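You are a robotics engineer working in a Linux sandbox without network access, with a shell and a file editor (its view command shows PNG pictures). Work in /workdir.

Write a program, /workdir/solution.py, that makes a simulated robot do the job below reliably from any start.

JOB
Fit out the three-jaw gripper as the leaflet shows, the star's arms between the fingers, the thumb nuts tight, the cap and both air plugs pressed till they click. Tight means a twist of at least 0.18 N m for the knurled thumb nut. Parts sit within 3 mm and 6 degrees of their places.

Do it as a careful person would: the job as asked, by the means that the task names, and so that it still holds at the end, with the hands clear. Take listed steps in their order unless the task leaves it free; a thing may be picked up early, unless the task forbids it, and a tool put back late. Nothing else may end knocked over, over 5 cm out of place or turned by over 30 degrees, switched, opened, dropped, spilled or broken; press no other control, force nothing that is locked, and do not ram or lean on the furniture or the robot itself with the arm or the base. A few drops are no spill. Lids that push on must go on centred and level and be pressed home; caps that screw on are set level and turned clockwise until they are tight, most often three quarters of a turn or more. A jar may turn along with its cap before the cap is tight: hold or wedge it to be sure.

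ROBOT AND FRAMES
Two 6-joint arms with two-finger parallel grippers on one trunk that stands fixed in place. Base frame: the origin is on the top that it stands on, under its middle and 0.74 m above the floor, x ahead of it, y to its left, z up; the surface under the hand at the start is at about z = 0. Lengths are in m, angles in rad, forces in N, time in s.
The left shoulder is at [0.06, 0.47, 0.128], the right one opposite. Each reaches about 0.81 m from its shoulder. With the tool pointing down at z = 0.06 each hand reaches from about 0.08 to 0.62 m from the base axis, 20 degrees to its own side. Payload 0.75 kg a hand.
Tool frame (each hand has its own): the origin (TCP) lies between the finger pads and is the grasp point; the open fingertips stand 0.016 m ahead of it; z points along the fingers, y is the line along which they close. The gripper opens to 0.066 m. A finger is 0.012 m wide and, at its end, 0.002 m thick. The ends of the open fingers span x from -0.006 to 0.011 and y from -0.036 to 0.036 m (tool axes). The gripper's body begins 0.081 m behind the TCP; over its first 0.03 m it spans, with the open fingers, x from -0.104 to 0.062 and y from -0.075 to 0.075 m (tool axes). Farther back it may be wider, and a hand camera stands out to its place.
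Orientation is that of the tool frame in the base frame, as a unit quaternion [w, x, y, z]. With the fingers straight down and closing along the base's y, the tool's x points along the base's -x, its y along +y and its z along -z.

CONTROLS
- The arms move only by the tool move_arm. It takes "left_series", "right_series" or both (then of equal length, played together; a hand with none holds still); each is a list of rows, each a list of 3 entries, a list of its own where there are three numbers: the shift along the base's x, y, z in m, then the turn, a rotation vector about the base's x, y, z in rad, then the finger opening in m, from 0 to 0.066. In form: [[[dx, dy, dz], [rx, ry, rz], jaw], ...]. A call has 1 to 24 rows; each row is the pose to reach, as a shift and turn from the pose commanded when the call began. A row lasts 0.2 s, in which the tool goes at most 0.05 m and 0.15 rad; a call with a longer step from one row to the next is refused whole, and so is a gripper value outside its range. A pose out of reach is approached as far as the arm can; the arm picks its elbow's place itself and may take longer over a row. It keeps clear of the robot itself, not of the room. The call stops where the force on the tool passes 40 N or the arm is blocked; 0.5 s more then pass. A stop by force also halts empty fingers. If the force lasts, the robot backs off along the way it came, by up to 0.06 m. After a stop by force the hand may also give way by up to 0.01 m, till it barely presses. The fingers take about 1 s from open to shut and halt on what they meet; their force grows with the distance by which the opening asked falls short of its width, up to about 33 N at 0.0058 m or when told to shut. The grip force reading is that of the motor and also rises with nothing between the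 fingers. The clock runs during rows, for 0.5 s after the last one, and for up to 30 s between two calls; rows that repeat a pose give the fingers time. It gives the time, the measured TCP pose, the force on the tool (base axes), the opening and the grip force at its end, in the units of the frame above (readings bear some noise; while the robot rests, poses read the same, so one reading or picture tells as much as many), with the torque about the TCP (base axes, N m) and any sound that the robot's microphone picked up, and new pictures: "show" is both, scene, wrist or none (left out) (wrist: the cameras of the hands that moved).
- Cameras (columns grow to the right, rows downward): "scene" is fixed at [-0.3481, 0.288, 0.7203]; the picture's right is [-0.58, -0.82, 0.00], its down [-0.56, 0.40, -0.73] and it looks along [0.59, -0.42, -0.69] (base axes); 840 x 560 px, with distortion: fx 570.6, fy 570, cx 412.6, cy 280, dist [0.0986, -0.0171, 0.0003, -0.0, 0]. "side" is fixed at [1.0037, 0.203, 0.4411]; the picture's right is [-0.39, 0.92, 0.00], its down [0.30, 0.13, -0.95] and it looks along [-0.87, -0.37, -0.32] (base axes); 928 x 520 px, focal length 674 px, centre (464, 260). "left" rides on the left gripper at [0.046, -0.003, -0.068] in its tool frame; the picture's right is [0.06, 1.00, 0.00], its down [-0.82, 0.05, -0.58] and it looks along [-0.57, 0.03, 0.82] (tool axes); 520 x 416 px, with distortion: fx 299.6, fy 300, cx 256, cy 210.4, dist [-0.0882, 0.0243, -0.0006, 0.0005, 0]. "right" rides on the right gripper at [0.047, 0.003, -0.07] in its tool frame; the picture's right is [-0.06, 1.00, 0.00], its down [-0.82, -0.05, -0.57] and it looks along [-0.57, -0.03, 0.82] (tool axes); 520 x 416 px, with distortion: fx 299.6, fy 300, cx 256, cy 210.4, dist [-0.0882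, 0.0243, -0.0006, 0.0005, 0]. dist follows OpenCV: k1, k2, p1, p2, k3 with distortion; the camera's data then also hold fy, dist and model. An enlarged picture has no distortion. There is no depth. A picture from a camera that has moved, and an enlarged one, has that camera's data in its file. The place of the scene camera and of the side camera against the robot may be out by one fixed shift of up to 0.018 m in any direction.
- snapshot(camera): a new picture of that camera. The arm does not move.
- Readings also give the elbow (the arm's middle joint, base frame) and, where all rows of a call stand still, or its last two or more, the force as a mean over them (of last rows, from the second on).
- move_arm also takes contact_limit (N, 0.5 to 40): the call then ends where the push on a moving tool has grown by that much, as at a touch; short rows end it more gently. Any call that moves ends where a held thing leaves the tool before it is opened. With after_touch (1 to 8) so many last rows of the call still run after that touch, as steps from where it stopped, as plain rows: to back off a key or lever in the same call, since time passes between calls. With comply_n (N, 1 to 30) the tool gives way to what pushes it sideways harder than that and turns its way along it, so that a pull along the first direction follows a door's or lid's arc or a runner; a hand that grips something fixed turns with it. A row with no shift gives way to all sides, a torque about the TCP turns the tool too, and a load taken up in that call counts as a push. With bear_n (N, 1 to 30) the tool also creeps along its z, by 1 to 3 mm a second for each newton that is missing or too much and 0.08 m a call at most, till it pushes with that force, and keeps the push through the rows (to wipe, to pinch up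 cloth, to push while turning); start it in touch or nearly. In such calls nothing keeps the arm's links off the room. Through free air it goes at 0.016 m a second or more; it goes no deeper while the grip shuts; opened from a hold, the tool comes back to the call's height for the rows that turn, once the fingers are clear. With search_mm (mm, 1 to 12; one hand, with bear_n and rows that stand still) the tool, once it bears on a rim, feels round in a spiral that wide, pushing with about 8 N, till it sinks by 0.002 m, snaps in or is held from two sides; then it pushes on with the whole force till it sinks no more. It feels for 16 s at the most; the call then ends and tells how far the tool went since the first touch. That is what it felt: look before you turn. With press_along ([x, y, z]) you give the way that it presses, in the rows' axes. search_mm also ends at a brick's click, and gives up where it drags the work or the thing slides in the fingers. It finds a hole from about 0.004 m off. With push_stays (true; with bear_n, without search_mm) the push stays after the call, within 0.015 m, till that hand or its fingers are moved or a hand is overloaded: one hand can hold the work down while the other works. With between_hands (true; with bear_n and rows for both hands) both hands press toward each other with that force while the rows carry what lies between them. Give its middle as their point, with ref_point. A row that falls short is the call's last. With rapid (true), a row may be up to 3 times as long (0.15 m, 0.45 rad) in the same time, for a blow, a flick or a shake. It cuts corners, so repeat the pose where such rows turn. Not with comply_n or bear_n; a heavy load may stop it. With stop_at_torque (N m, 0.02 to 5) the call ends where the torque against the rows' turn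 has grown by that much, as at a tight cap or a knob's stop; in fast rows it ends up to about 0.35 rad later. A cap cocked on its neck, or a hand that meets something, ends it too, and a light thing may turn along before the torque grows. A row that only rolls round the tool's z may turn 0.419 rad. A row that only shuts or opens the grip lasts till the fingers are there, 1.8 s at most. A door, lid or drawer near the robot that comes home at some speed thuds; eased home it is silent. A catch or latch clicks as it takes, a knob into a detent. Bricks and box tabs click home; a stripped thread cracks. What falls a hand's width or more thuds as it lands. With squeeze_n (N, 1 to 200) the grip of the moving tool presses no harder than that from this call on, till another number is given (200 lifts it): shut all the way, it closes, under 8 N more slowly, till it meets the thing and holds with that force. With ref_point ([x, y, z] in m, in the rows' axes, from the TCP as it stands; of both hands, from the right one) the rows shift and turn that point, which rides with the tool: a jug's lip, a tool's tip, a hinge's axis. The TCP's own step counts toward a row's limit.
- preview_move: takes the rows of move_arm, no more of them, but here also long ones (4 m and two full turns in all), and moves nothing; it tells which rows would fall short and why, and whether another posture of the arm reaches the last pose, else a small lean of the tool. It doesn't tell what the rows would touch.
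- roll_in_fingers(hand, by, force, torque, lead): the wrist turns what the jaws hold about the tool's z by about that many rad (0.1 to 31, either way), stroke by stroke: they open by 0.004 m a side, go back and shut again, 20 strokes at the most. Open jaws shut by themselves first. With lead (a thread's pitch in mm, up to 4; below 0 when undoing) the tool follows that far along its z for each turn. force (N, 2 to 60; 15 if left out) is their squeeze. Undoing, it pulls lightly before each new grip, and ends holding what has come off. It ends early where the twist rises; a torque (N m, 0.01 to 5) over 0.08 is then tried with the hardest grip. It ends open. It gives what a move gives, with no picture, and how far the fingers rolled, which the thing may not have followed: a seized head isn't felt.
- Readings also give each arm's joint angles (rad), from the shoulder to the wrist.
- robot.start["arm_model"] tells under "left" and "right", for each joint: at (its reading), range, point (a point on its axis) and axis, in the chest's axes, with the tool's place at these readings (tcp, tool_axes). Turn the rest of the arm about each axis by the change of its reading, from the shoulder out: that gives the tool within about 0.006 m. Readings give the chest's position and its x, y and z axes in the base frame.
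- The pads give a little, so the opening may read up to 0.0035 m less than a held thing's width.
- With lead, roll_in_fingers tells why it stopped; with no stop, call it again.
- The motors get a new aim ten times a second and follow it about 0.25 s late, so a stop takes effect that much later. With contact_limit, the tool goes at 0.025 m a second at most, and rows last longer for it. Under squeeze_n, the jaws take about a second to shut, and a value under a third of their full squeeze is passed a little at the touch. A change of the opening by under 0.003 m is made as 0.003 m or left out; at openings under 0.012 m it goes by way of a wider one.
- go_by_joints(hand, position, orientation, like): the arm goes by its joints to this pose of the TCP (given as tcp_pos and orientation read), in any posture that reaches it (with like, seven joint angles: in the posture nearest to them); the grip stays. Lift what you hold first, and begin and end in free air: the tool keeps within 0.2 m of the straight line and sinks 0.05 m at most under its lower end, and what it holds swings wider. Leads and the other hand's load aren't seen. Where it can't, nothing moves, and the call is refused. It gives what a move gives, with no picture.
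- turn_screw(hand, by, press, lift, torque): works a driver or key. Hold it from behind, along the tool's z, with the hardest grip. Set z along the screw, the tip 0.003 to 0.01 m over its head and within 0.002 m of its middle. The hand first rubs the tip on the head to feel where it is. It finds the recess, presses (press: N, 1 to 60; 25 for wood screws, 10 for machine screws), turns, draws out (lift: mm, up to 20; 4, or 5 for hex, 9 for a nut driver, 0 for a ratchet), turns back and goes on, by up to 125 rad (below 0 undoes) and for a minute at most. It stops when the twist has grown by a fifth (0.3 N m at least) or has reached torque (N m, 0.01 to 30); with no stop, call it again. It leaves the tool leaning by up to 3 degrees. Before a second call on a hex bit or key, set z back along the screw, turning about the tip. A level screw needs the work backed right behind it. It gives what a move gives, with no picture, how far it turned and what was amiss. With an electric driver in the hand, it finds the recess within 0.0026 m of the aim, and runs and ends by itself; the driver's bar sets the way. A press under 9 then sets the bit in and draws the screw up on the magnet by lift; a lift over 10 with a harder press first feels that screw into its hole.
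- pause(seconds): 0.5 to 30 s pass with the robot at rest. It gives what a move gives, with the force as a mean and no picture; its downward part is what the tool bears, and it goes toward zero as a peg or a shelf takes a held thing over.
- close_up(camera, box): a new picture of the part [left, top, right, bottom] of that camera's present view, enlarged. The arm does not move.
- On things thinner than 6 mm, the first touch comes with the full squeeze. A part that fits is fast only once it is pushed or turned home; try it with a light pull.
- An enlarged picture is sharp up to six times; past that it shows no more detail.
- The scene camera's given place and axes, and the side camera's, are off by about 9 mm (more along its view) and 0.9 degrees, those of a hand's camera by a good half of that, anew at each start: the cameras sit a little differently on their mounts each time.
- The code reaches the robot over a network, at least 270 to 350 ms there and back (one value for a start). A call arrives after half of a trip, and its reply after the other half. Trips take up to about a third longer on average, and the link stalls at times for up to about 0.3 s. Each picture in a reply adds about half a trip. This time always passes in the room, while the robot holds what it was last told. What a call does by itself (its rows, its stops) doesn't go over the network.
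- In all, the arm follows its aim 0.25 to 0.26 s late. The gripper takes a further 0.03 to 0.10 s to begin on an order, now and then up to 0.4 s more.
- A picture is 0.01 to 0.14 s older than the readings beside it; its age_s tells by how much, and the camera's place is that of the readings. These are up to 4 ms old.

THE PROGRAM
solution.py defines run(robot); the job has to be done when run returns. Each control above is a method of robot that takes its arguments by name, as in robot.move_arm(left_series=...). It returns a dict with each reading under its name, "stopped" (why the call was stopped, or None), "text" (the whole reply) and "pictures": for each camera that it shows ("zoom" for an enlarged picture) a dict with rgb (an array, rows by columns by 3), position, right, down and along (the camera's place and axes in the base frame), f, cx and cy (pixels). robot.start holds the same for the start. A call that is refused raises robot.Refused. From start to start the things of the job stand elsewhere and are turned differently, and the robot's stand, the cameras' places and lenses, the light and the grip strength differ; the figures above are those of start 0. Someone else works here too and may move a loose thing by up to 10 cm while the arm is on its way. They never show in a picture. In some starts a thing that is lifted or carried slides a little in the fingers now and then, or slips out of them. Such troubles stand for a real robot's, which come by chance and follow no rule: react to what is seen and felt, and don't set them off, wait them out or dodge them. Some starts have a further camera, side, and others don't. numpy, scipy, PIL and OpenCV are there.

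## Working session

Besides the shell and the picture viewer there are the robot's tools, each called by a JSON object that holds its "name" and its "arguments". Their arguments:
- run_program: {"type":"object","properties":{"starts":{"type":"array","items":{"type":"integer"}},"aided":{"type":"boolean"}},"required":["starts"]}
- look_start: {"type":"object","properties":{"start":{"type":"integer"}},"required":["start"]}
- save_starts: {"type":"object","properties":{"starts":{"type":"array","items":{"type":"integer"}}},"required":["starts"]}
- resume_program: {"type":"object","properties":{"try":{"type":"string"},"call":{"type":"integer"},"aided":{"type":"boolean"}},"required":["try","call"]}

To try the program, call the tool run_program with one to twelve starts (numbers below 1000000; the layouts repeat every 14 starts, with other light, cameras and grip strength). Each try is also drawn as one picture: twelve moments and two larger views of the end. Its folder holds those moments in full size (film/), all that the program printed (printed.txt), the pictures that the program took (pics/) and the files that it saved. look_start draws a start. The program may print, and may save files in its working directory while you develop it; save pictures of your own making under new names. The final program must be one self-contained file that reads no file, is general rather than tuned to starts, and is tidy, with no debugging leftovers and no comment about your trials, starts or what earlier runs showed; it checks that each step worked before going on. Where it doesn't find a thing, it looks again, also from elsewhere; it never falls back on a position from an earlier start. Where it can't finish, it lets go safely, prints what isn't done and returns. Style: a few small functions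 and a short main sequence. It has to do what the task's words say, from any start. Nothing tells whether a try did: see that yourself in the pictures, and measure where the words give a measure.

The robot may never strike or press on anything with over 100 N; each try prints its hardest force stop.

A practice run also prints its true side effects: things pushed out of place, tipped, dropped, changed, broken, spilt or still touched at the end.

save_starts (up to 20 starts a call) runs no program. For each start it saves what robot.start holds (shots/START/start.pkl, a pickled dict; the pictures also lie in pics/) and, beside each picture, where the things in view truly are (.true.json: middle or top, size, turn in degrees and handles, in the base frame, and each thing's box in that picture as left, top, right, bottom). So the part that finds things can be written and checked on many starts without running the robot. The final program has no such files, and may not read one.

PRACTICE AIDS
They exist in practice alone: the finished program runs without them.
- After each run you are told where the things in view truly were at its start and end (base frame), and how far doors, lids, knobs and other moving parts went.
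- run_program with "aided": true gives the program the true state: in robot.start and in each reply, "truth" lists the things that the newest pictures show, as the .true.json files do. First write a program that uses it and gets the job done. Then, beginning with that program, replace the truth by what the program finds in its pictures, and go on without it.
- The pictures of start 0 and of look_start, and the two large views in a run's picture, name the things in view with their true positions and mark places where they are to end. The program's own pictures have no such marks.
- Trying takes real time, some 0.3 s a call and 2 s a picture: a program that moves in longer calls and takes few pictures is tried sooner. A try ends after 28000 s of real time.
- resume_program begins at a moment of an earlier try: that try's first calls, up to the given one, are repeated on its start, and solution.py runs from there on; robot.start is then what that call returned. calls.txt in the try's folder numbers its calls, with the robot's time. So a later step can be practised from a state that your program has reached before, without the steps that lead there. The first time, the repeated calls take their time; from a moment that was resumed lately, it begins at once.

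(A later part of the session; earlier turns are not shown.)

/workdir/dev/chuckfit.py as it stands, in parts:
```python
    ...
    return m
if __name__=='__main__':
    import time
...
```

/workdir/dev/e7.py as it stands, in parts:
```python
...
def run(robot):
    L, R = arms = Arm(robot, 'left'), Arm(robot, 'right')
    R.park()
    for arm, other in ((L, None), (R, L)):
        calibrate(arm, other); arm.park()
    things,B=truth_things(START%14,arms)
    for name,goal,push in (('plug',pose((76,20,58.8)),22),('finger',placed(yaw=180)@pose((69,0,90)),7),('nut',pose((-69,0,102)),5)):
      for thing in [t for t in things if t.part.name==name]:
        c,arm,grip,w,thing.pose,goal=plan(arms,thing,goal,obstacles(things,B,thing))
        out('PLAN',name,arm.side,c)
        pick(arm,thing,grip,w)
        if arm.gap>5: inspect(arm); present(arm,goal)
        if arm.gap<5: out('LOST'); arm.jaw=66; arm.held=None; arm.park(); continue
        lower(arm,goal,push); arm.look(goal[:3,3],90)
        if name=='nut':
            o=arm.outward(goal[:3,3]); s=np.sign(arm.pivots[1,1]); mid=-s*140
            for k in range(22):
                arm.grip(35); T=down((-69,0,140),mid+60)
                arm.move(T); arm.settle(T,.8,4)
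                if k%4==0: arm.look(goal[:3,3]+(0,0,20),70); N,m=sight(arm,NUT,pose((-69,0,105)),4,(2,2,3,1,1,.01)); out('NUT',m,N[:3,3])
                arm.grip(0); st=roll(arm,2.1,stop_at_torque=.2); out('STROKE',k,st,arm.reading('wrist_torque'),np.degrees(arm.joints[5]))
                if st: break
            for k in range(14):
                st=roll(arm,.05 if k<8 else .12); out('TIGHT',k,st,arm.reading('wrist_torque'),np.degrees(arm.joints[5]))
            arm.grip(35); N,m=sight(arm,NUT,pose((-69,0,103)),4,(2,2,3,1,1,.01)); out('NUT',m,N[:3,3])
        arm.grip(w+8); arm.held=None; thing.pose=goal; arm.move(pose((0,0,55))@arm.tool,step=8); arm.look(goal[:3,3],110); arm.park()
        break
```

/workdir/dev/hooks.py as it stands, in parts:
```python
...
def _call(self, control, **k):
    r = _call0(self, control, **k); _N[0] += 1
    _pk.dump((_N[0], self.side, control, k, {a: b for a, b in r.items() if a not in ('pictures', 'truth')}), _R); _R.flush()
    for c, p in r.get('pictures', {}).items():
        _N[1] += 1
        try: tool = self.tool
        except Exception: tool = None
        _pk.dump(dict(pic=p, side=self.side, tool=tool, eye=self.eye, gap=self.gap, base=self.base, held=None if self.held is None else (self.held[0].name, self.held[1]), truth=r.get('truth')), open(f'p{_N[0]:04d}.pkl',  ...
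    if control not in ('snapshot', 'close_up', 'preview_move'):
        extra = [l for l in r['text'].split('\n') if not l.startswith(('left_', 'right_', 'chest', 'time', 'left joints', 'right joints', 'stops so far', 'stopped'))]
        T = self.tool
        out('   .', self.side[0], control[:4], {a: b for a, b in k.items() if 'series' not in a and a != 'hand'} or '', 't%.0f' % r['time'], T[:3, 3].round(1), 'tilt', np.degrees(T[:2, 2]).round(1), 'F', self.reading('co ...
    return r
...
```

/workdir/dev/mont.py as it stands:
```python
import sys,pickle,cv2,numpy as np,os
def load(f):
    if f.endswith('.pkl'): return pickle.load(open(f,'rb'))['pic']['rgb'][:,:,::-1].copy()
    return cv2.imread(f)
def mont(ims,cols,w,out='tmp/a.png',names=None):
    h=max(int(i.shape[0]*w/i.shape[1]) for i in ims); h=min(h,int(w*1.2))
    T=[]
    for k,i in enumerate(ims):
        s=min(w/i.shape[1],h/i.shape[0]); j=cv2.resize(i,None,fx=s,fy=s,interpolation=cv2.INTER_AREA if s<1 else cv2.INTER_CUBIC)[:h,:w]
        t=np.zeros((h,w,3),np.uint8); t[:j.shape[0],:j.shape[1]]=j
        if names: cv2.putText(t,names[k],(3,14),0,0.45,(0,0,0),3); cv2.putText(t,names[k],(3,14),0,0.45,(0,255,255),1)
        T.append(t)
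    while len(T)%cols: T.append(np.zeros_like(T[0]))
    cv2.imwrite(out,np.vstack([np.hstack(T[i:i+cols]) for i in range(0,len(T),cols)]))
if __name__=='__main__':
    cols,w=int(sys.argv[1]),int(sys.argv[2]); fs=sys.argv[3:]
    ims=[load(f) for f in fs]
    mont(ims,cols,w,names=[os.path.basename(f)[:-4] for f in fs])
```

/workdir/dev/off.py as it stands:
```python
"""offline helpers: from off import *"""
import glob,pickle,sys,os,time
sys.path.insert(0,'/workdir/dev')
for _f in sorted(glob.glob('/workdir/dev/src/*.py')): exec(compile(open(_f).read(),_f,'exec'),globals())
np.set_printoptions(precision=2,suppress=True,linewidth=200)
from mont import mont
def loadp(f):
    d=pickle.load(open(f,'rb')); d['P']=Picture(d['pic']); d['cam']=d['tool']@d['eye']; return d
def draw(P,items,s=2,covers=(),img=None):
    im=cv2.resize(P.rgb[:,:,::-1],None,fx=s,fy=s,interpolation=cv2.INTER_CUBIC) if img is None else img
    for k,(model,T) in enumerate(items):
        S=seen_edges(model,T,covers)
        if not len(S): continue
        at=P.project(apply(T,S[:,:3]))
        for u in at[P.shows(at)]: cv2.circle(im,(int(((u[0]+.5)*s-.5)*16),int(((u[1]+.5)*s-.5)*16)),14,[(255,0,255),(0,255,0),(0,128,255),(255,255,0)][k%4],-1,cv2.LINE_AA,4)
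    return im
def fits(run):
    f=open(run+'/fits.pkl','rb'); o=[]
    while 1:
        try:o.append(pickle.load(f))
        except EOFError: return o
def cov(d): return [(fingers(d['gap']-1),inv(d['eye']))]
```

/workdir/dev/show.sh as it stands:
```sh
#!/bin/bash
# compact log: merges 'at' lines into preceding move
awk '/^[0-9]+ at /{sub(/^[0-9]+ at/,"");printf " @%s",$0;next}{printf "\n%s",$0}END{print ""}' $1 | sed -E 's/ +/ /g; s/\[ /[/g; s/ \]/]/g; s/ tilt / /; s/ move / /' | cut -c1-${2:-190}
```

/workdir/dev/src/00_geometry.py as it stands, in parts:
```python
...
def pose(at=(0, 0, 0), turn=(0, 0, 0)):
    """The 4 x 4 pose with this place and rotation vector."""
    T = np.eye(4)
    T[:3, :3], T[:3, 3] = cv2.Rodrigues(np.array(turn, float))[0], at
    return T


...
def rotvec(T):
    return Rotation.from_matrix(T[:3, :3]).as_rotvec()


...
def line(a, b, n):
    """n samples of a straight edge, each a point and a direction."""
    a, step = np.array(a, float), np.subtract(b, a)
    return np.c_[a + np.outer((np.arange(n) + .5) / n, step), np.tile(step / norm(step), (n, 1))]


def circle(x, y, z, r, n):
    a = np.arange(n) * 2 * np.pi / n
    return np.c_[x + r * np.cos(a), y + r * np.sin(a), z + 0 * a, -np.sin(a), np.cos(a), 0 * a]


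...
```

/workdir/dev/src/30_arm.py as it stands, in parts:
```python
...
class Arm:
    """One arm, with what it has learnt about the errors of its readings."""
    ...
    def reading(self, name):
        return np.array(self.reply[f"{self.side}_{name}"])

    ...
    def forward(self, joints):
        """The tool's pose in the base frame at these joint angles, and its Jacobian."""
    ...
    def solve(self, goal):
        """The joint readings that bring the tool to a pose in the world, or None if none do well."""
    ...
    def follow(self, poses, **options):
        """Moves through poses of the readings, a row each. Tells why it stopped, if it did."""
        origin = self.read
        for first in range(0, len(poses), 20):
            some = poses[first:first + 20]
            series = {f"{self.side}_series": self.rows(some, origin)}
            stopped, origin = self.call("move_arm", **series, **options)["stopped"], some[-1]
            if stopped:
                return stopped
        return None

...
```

View /workdir/tmp/a.png

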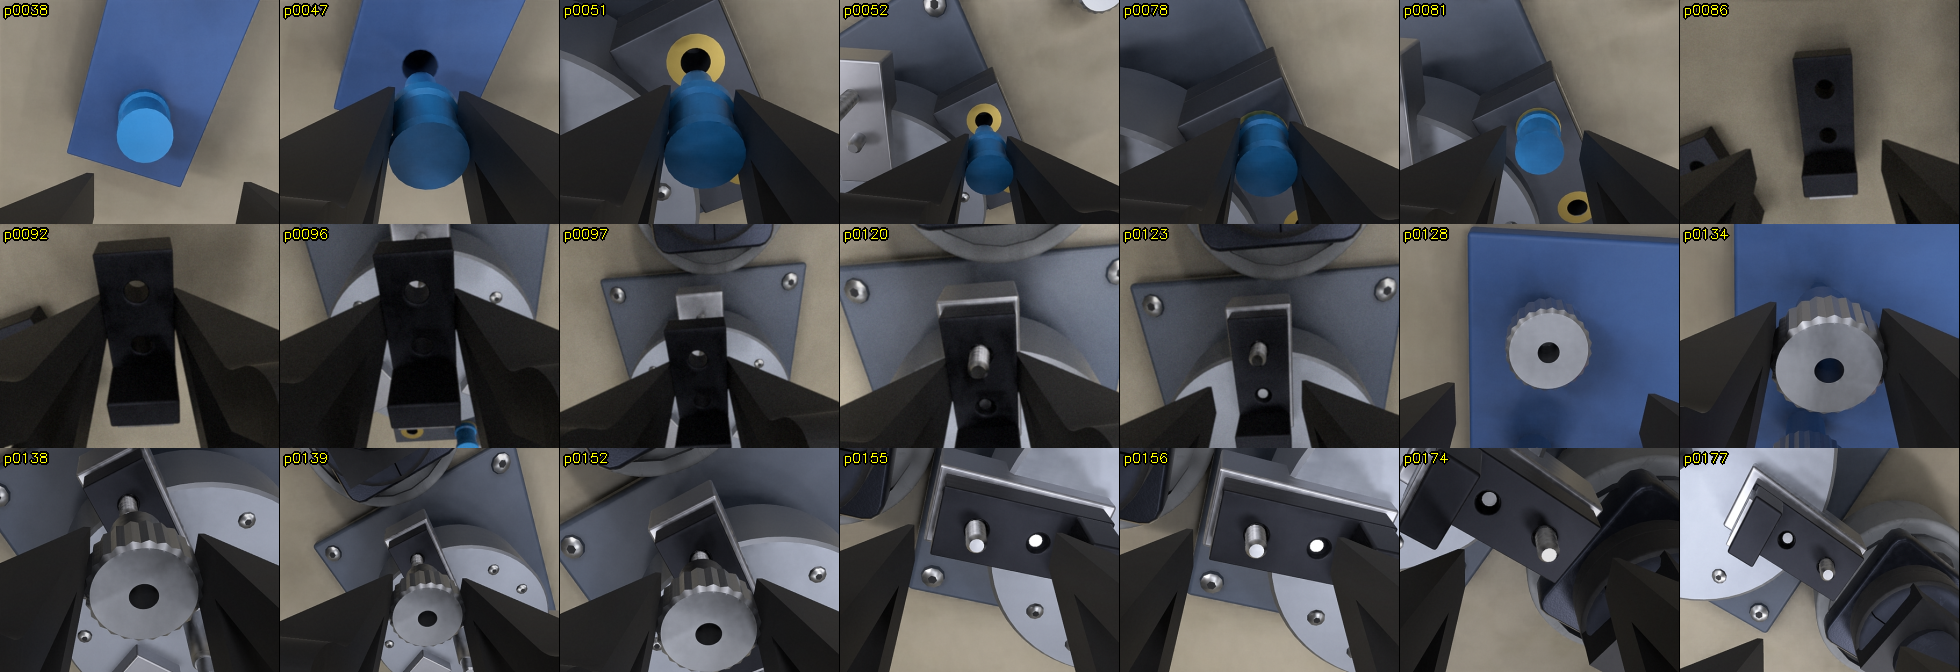

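```bash
cd /workdir && dev/show.sh runs/013_start6/out.txt 130 | awk '$1>=68 && $1<=79 || $1>=139 && $1<=153'; dev/show.sh runs/013_start12/out.txt 200 | awk '$1>=160 && $1<=168'; cat > dev/t11.py <<'EOF'
from off import *
class Rb: pass
def loadraw(run):
    f=open(run+'/raw.pkl','rb'); o=[]
    while 1:
        try:o.append(pickle.load(f))
        except EOFError: return o
def series(run,side):
    S=int(run.split('start')[-1]); r=Rb(); r.start=pickle.load(open(f'shots/{S%14}/start.pkl','rb')); a=Arm(r,side); A=a.read; o=[]
    for n,s,c,k,rep in loadraw(run):
        if s!=side or c!='move_arm': continue
        a.reply={**a.reply,**rep}; row=k[side+'_series'][-1]
        A=pose(A[:3,3]+np.array(row[0])*1e3,row[1])@pose(turn=rotvec(A))
        if rep['stopped']: A=a.read
        q=a.joints; qa=q.copy()
        for _ in range(6):
            T,J=a.forward(qa); qa+=np.linalg.solve(J,np.r_[A[:3,3]-T[:3,3],rotvec(A@inv(T))])
        J=a.forward(q)[1]; tau=-J.T@np.r_[a.reading('contact_force')/1e3,a.reading('wrist_torque')]
        o.append(np.r_[n,rep['time'],q,qa,tau,len(k[side+'_series'])])
    return np.array(o)
if __name__=='__main__':
  img=np.full((1500,1900,3),255,np.uint8)
  for r,(run,side) in enumerate((('runs/013_start5','left'),('runs/013_start5','right'),('runs/013_start6','left'),('runs/013_start6','right'),('runs/013_start12','right'))):
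    D=series(run,side); D=D[D[:,0]<175]; lag=D[:,8:14]-D[:,2:8]; tau=D[:,14:20]; dq=np.r_[np.zeros((1,6)),np.diff(D[:,2:8],axis=0)]
    for j in range(6):
        k,b=np.polyfit(lag[:,j],tau[:,j],1); up,dn=lag[dq[:,j]>.004,j]*1e3,lag[dq[:,j]<-.004,j]*1e3
        print(run[-7:],side,j,'kp %.1f b %.2f res %.3f'%(k,b,np.std(tau[:,j]-k*lag[:,j]-b)),'lag up %.1f±%.1f down %.1f±%.1f'%(np.median(up),np.std(up),np.median(dn),np.std(dn)),'tau up %.2f dn %.2f'%(np.median(tau[dq[:,j]>.004,j]),np.median(tau[dq[:,j]<-.004,j])))
        sx=max(abs(lag[:,j]).max(),1e-3); sy=abs(tau[:,j]).max(); c=(j*315+160,r*300+150)
        cv2.line(img,(c[0]-150,c[1]),(c[0]+150,c[1]),(200,200,200)); cv2.line(img,(c[0],c[1]-140),(c[0],c[1]+140),(200,200,200)); cv2.putText(img,f'{sx*1e3:.0f}mrad {sy:.2f}Nm',(c[0]-150,c[1]-130),0,.45,(0,0,0))
        for l,t,d in zip(lag[:,j],tau[:,j],dq[:,j]): cv2.circle(img,(int(c[0]+l/sx*145),int(c[1]-t/sy*135)),2,(0,0,255) if d>.002 else (255,0,0) if d<-.002 else (0,160,0),-1)
  cv2.imwrite('tmp/a.png',img)
EOF
python3 dev/t11.py
```

```text
68 . l t144 [74. 19.8 93.4] [0.1 -0.7] F [-1. -0.7 4.7] gap 14.1 g33 @ [-0.44 -0.11 -0.08] [0.2 -0.1 -0.1] tq [0.2 0.09 -0.02]
69 . l t145 [74. 19.8 93.2] [0.1 -0.7] F [-3.9 7. 4.4] gap 14.1 g34 @ [-0.44 -0.11 -0.28] [0.2 -0.1 -0.1] tq [-0.11 -0.07 0.03]
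70 . l t146 [74. 19.8 93.1] [-0.1 -0.7] F [-2.5 4.6 6.6] gap 14.1 g33 @ [-0.54 -0.07 -0.31] [0. -0.2 -0.1] tq [0.02 -0.07 -0.03]
71 . l t147 [74. 19.7 93.] [-0.1 -0.7] F [-2.2 2.7 10.4] gap 14.1 g33 @ [-0.54 -0.17 -0.41] [0. -0.2 -0.1] tq [0.26 0.01 0.01]
72 . l t148 [74. 19.7 93.] [-0.1 -0.7] F [-2.8 0.7 16.1] gap 14.1 g33 @ [-0.54 -0.17 -0.41] [0. -0.2 -0.2] tq [0.44 0.03 -0.01]
73 . l t149 [74. 19.7 92.9] [-0.1 -0.7] F [-1.2 0.6 19.2] gap 14.1 g33 @ [-0.54 -0.17 -0.51] [0. -0.2 -0.2] tq [0.5 0.06 0.]
74 . l t150 [73.9 19.6 93.] [0.1 -0.7] F [-4.4 7.2 16.2] gap 14.1 g33 @ [-0.54 -0.31 -0.48] [0.2 -0.1 0.1] tq [0.25 0.11 0.]
75 . l t151 [73.9 19.6 92.9] [0.1 -0.7] F [-3.4 3.9 20.3] gap 14.1 g33 @ [-0.54 -0.31 -0.58] [0.2 -0.1 0.1] tq [0.5 0.19 -0.03]
76 . l t152 [73.9 19.6 92.8] [0.1 -0.9] F [-2.8 1.2 23.5] gap 14.1 g33 @ [-0.59 -0.4 -0.61] [0.2 -0.3 0.1] tq [0.52 0.17 -0.02]
77 . l t153 [74.2 19.5 92.8] [0.2 -0.9] F [-1.1 1.7 25.7] gap 14.1 g33 @ [-0.19 -0.54 -0.69] [0.4 -0.3 0.1] tq [0.51 0.15 0.]
79 . l t155 [76.5 18.2 89.8] [0.5 -1.3] F [-2.6 4.1 17.] gap 23.4 g1 
139 trim 0.54 [1.41 -1.6 1.19] [0.15 0.02 0.07]
140 . l t258 [-71.5 0.5 165.8] [0.5 0.2] F [0. -12.7 2.] gap 25.1 g33 @ [-0.44 0.51 30.03] [-0.3 -0.2 -0.] tq [0.18 -0.02 -0.02]
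141 . l t259 [-71.4 0.2 165.3] [0.4 -0.] F [-0.4 -1.8 -2.2] gap 25.1 g33 @ [-0.38 0.09 29.6] [-0.6 -0.2 -0.] tq [-0.12 0.05 0.03]
142 . l t260 [-70.2 1.5 165.6] [0.3 0.2] F [0.2 -3.8 0.] gap 25.1 g33 @ [0.79 1.46 29.91] [-0.4 -0.1 -0.] tq [0.08 -0.04 0.03]
143 . l t261 [-70.2 1.5 165.6] [0.3 0.2] F [1.2 -0.1 -0.5] gap 25.1 g33 @ [0.79 1.46 29.91] [-0.4 -0.1 -0.] tq [0.16 -0.01 0.]
144 . l t262 [-70.8 0.3 166.2] [0.5 0.3] F [-0.3 13.8 -4.7] gap 25.1 g33 @ [0.28 0.38 30.44] [-0.2 -0.1 0.] tq [-0.16 0.05 0.]
145 . l t263 [-71.3 -0.4 166.1] [0.5 0.] F [0.3 3. 1.5] gap 25.1 g33 @ [-0.2 -0.48 30.33] [-0.4 -0.3 -0.] tq [0.2 0.07 -0.02]
146 . l t264 [-71.2 -1.2 164.1] [0.6 0.2] F [-0.1 2.2 1.6] gap 25.1 g33 @ [-0.1 -1.2 28.34] [-0.3 -0.3 -0.] tq [0.07 0.08 -0.01]
147 . l t265 [-71.2 -1.3 160.4] [0.6 0.6] F [0.5 5. -0.5] gap 25.1 g32 @ [-0.09 -1.1 24.67] [0.1 -0.1 -0.] tq [-0.17 0. -0.03]
148 . l t266 [-72.3 -0.4 155.6] [0.4 0.8] F [-0.5 -4.9 3.8] gap 25.1 g33 @ [-1.29 -0.07 19.84] [0.2 0.2 0.1] tq [0.21 -0.04 0.04]
149 . l t267 [-72. 0.2 151.6] [0.3 0.9] F [0.4 -6.2 2.5] gap 25.1 g33 @ [-1.05 0.66 15.84] [0.2 0.3 0.] tq [0.22 -0.08 0.01]
150 . l t268 [-71.2 0. 151.3] [0.3 0.9] F [-0.3 -0.3 1.4] gap 25.1 g33 @ [-0.26 0.47 15.54] [0.2 0.3 0.] tq [0.18 -0.05 0.01]
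151 . l t269 [-70.2 -0.5 146.5] [0.6 0.6] F [-0.3 -7.4 7.3] gap 25.1 g33 @ [0.88 -0.3 10.78] [0.1 -0. -0.] tq [0.23 0.03 -0.03]
153 . l t271 [-70.6 -0.5 146.3] [0.4 0.6] F [-0.1 -6.6 2.7] gap 35.0 g0 
160 NUT 0.6792156798580149 [-69.16 0.94 108.3]
161 . l t283 [-69.9 -0.5 138.1] [-0.2 0.1] F [-0.6 6.3 1.7] gap 25.0 g33 
162 . l {'stop_at_torque': 0.2} t286 [-70.7 -0.3 138.] [-0.9 0.4] F [-2. 7.6 0.7] gap 25.0 g34 left hand out of reach, approached as far as the arm can: row 9 (row 9: the arm would meet the robot's bo
162 STROKE 0 None [-0.38 -0.26 0.02] -51.20201006042671
163 . l t287 [-69.8 -0.3 138.1] [-1. 0.4] F [0.1 6.4 -1.5] gap 34.9 g0 
164 . l t290 [-67.2 -1.2 138.2] [0.5 0.4] F [-0.7 2.8 -0.8] gap 34.9 g0 
165 . l t291 [-68.7 -1.1 138.1] [0.1 0.3] F [-0.2 -3.8 1.5] gap 34.9 g0 
166 . l t292 [-68.7 0.5 134.9] [0.2 0.6] F [0.1 -7.1 2.4] gap 34.9 g0 
167 . l t293 [-70.1 0.2 134.6] [0.2 0.6] F [1. -7.9 3.2] gap 24.8 g33 
168 . l {'stop_at_torque': 0.2} t295 [-69.7 0.2 134.7] [-1.3 0.5] F [-0.4 2.1 -4.3] gap 25.0 g33 left hand out of reach, approached as far as the arm can: row 9 (row 9: the arm would meet the robot's 
168 STROKE 1 None [-0.48 -0.18 0.04] -50.52464031867234
_start5 left 0 kp 2.5 b -0.12 res 0.336 lag up 7.2±4.8 down 3.4±2.5 tau up 0.32 dn -0.24
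_start5 left 1 kp 112.9 b 0.59 res 2.366 lag up 12.7±11.7 down -11.5±16.0 tau up 0.65 dn 0.04
_start5 left 2 kp 151.4 b 1.25 res 1.413 lag up 4.0±6.6 down -12.2±13.6 tau up 1.80 dn -2.22
_start5 left 3 kp 7.2 b -0.01 res 0.148 lag up -8.6±8.2 down -6.6±8.1 tau up -0.04 dn -0.01
_start5 left 4 kp -12.4 b -0.28 res 0.951 lag up -2.0±8.4 down -9.7±9.4 tau up -0.54 dn 0.21
_start5 left 5 kp 0.3 b -0.01 res 0.029 lag up 4.9±8.4 down 0.4±6.3 tau up 0.01 dn -0.02
_start5 right 0 kp 33.8 b 0.38 res 0.779 lag up -3.5±2.2 down -4.6±3.6 tau up 0.08 dn -0.02
_start5 right 1 kp 25.5 b 0.33 res 1.168 lag up 2.8±11.3 down -31.3±13.6 tau up 0.09 dn -0.19
_start5 right 2 kp 160.5 b 0.44 res 1.463 lag up 1.9±5.0 down -8.4±7.3 tau up 1.96 dn -2.20
_start5 right 3 kp 6.9 b -0.09 res 0.244 lag up 11.7±7.1 down 8.4±5.5 tau up -0.19 dn -0.06
_start5 right 4 kp -64.7 b 0.03 res 1.423 lag up 1.6±3.7 down -5.9±5.4 tau up 0.57 dn 0.58
_start5 right 5 kp 1.4 b 0.01 res 0.034 lag up -6.3±5.6 down -10.9±4.8 tau up 0.02 dn -0.02
_start6 left 0 kp 9.6 b -0.23 res 0.338 lag up 11.3±6.2 down 6.7±7.6 tau up -0.01 dn -0.17
_start6 left 1 kp 89.6 b 0.72 res 2.226 lag up 14.2±14.5 down -16.7±13.5 tau up 0.69 dn 0.02
_start6 left 2 kp 58.0 b 0.60 res 1.994 lag up 4.1±10.9 down -1.8±13.7 tau up 1.56 dn -1.59
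_start6 left 3 kp 5.0 b -0.02 res 0.171 lag up -16.6±9.6 down -18.8±10.3 tau up -0.02 dn -0.07
_start6 left 4 kp 17.9 b 0.18 res 0.985 lag up -7.0±12.2 down -17.9±13.4 tau up -0.25 dn 0.29
_start6 left 5 kp 0.1 b -0.01 res 0.023 lag up 15.2±10.9 down -4.8±14.6 tau up -0.01 dn -0.01
_start6 right 0 kp 0.9 b 0.00 res 0.231 lag up 1.9±9.5 down 6.8±9.5 tau up 0.03 dn -0.14
_start6 right 1 kp 37.8 b -0.02 res 1.144 lag up 23.6±9.1 down -8.3±9.1 tau up 0.77 dn -0.15
_start6 right 2 kp 17.0 b 0.53 res 1.592 lag up -9.5±11.2 down -17.7±16.4 tau up 0.76 dn -2.30
_start6 right 3 kp -0.3 b -0.02 res 0.130 lag up -1.3±12.8 down 5.0±14.6 tau up -0.05 dn -0.00
_start6 right 4 kp -20.0 b -0.24 res 0.789 lag up -16.9±14.5 down -4.5±7.9 tau up -0.11 dn -0.08
_start6 right 5 kp -0.1 b -0.01 res 0.025 lag up 5.0±13.4 down 3.5±9.5 tau up -0.01 dn -0.01
start12 right 0 kp 1.0 b 0.05 res 0.283 lag up -2.9±11.7 down 4.7±13.0 tau up 0.08 dn -0.01
start12 right 1 kp 23.5 b 0.15 res 1.351 lag up 24.5±17.3 down -10.7±8.3 tau up 0.51 dn 0.10
start12 right 2 kp 16.4 b 0.94 res 2.313 lag up -11.7±15.5 down -7.4±18.1 tau up 1.90 dn -2.04
start12 right 3 kp 0.4 b -0.01 res 0.116 lag up 5.9±16.8 down 5.6±14.6 tau up -0.05 dn -0.03
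start12 right 4 kp 6.1 b 0.50 res 1.464 lag up -25.4±18.9 down -4.3±10.6 tau up -0.61 dn 1.01
start12 right 5 kp -0.4 b 0.00 res 0.034 lag up 2.0±16.7 down -5.2±16.0 tau up 0.02 dn -0.01
```

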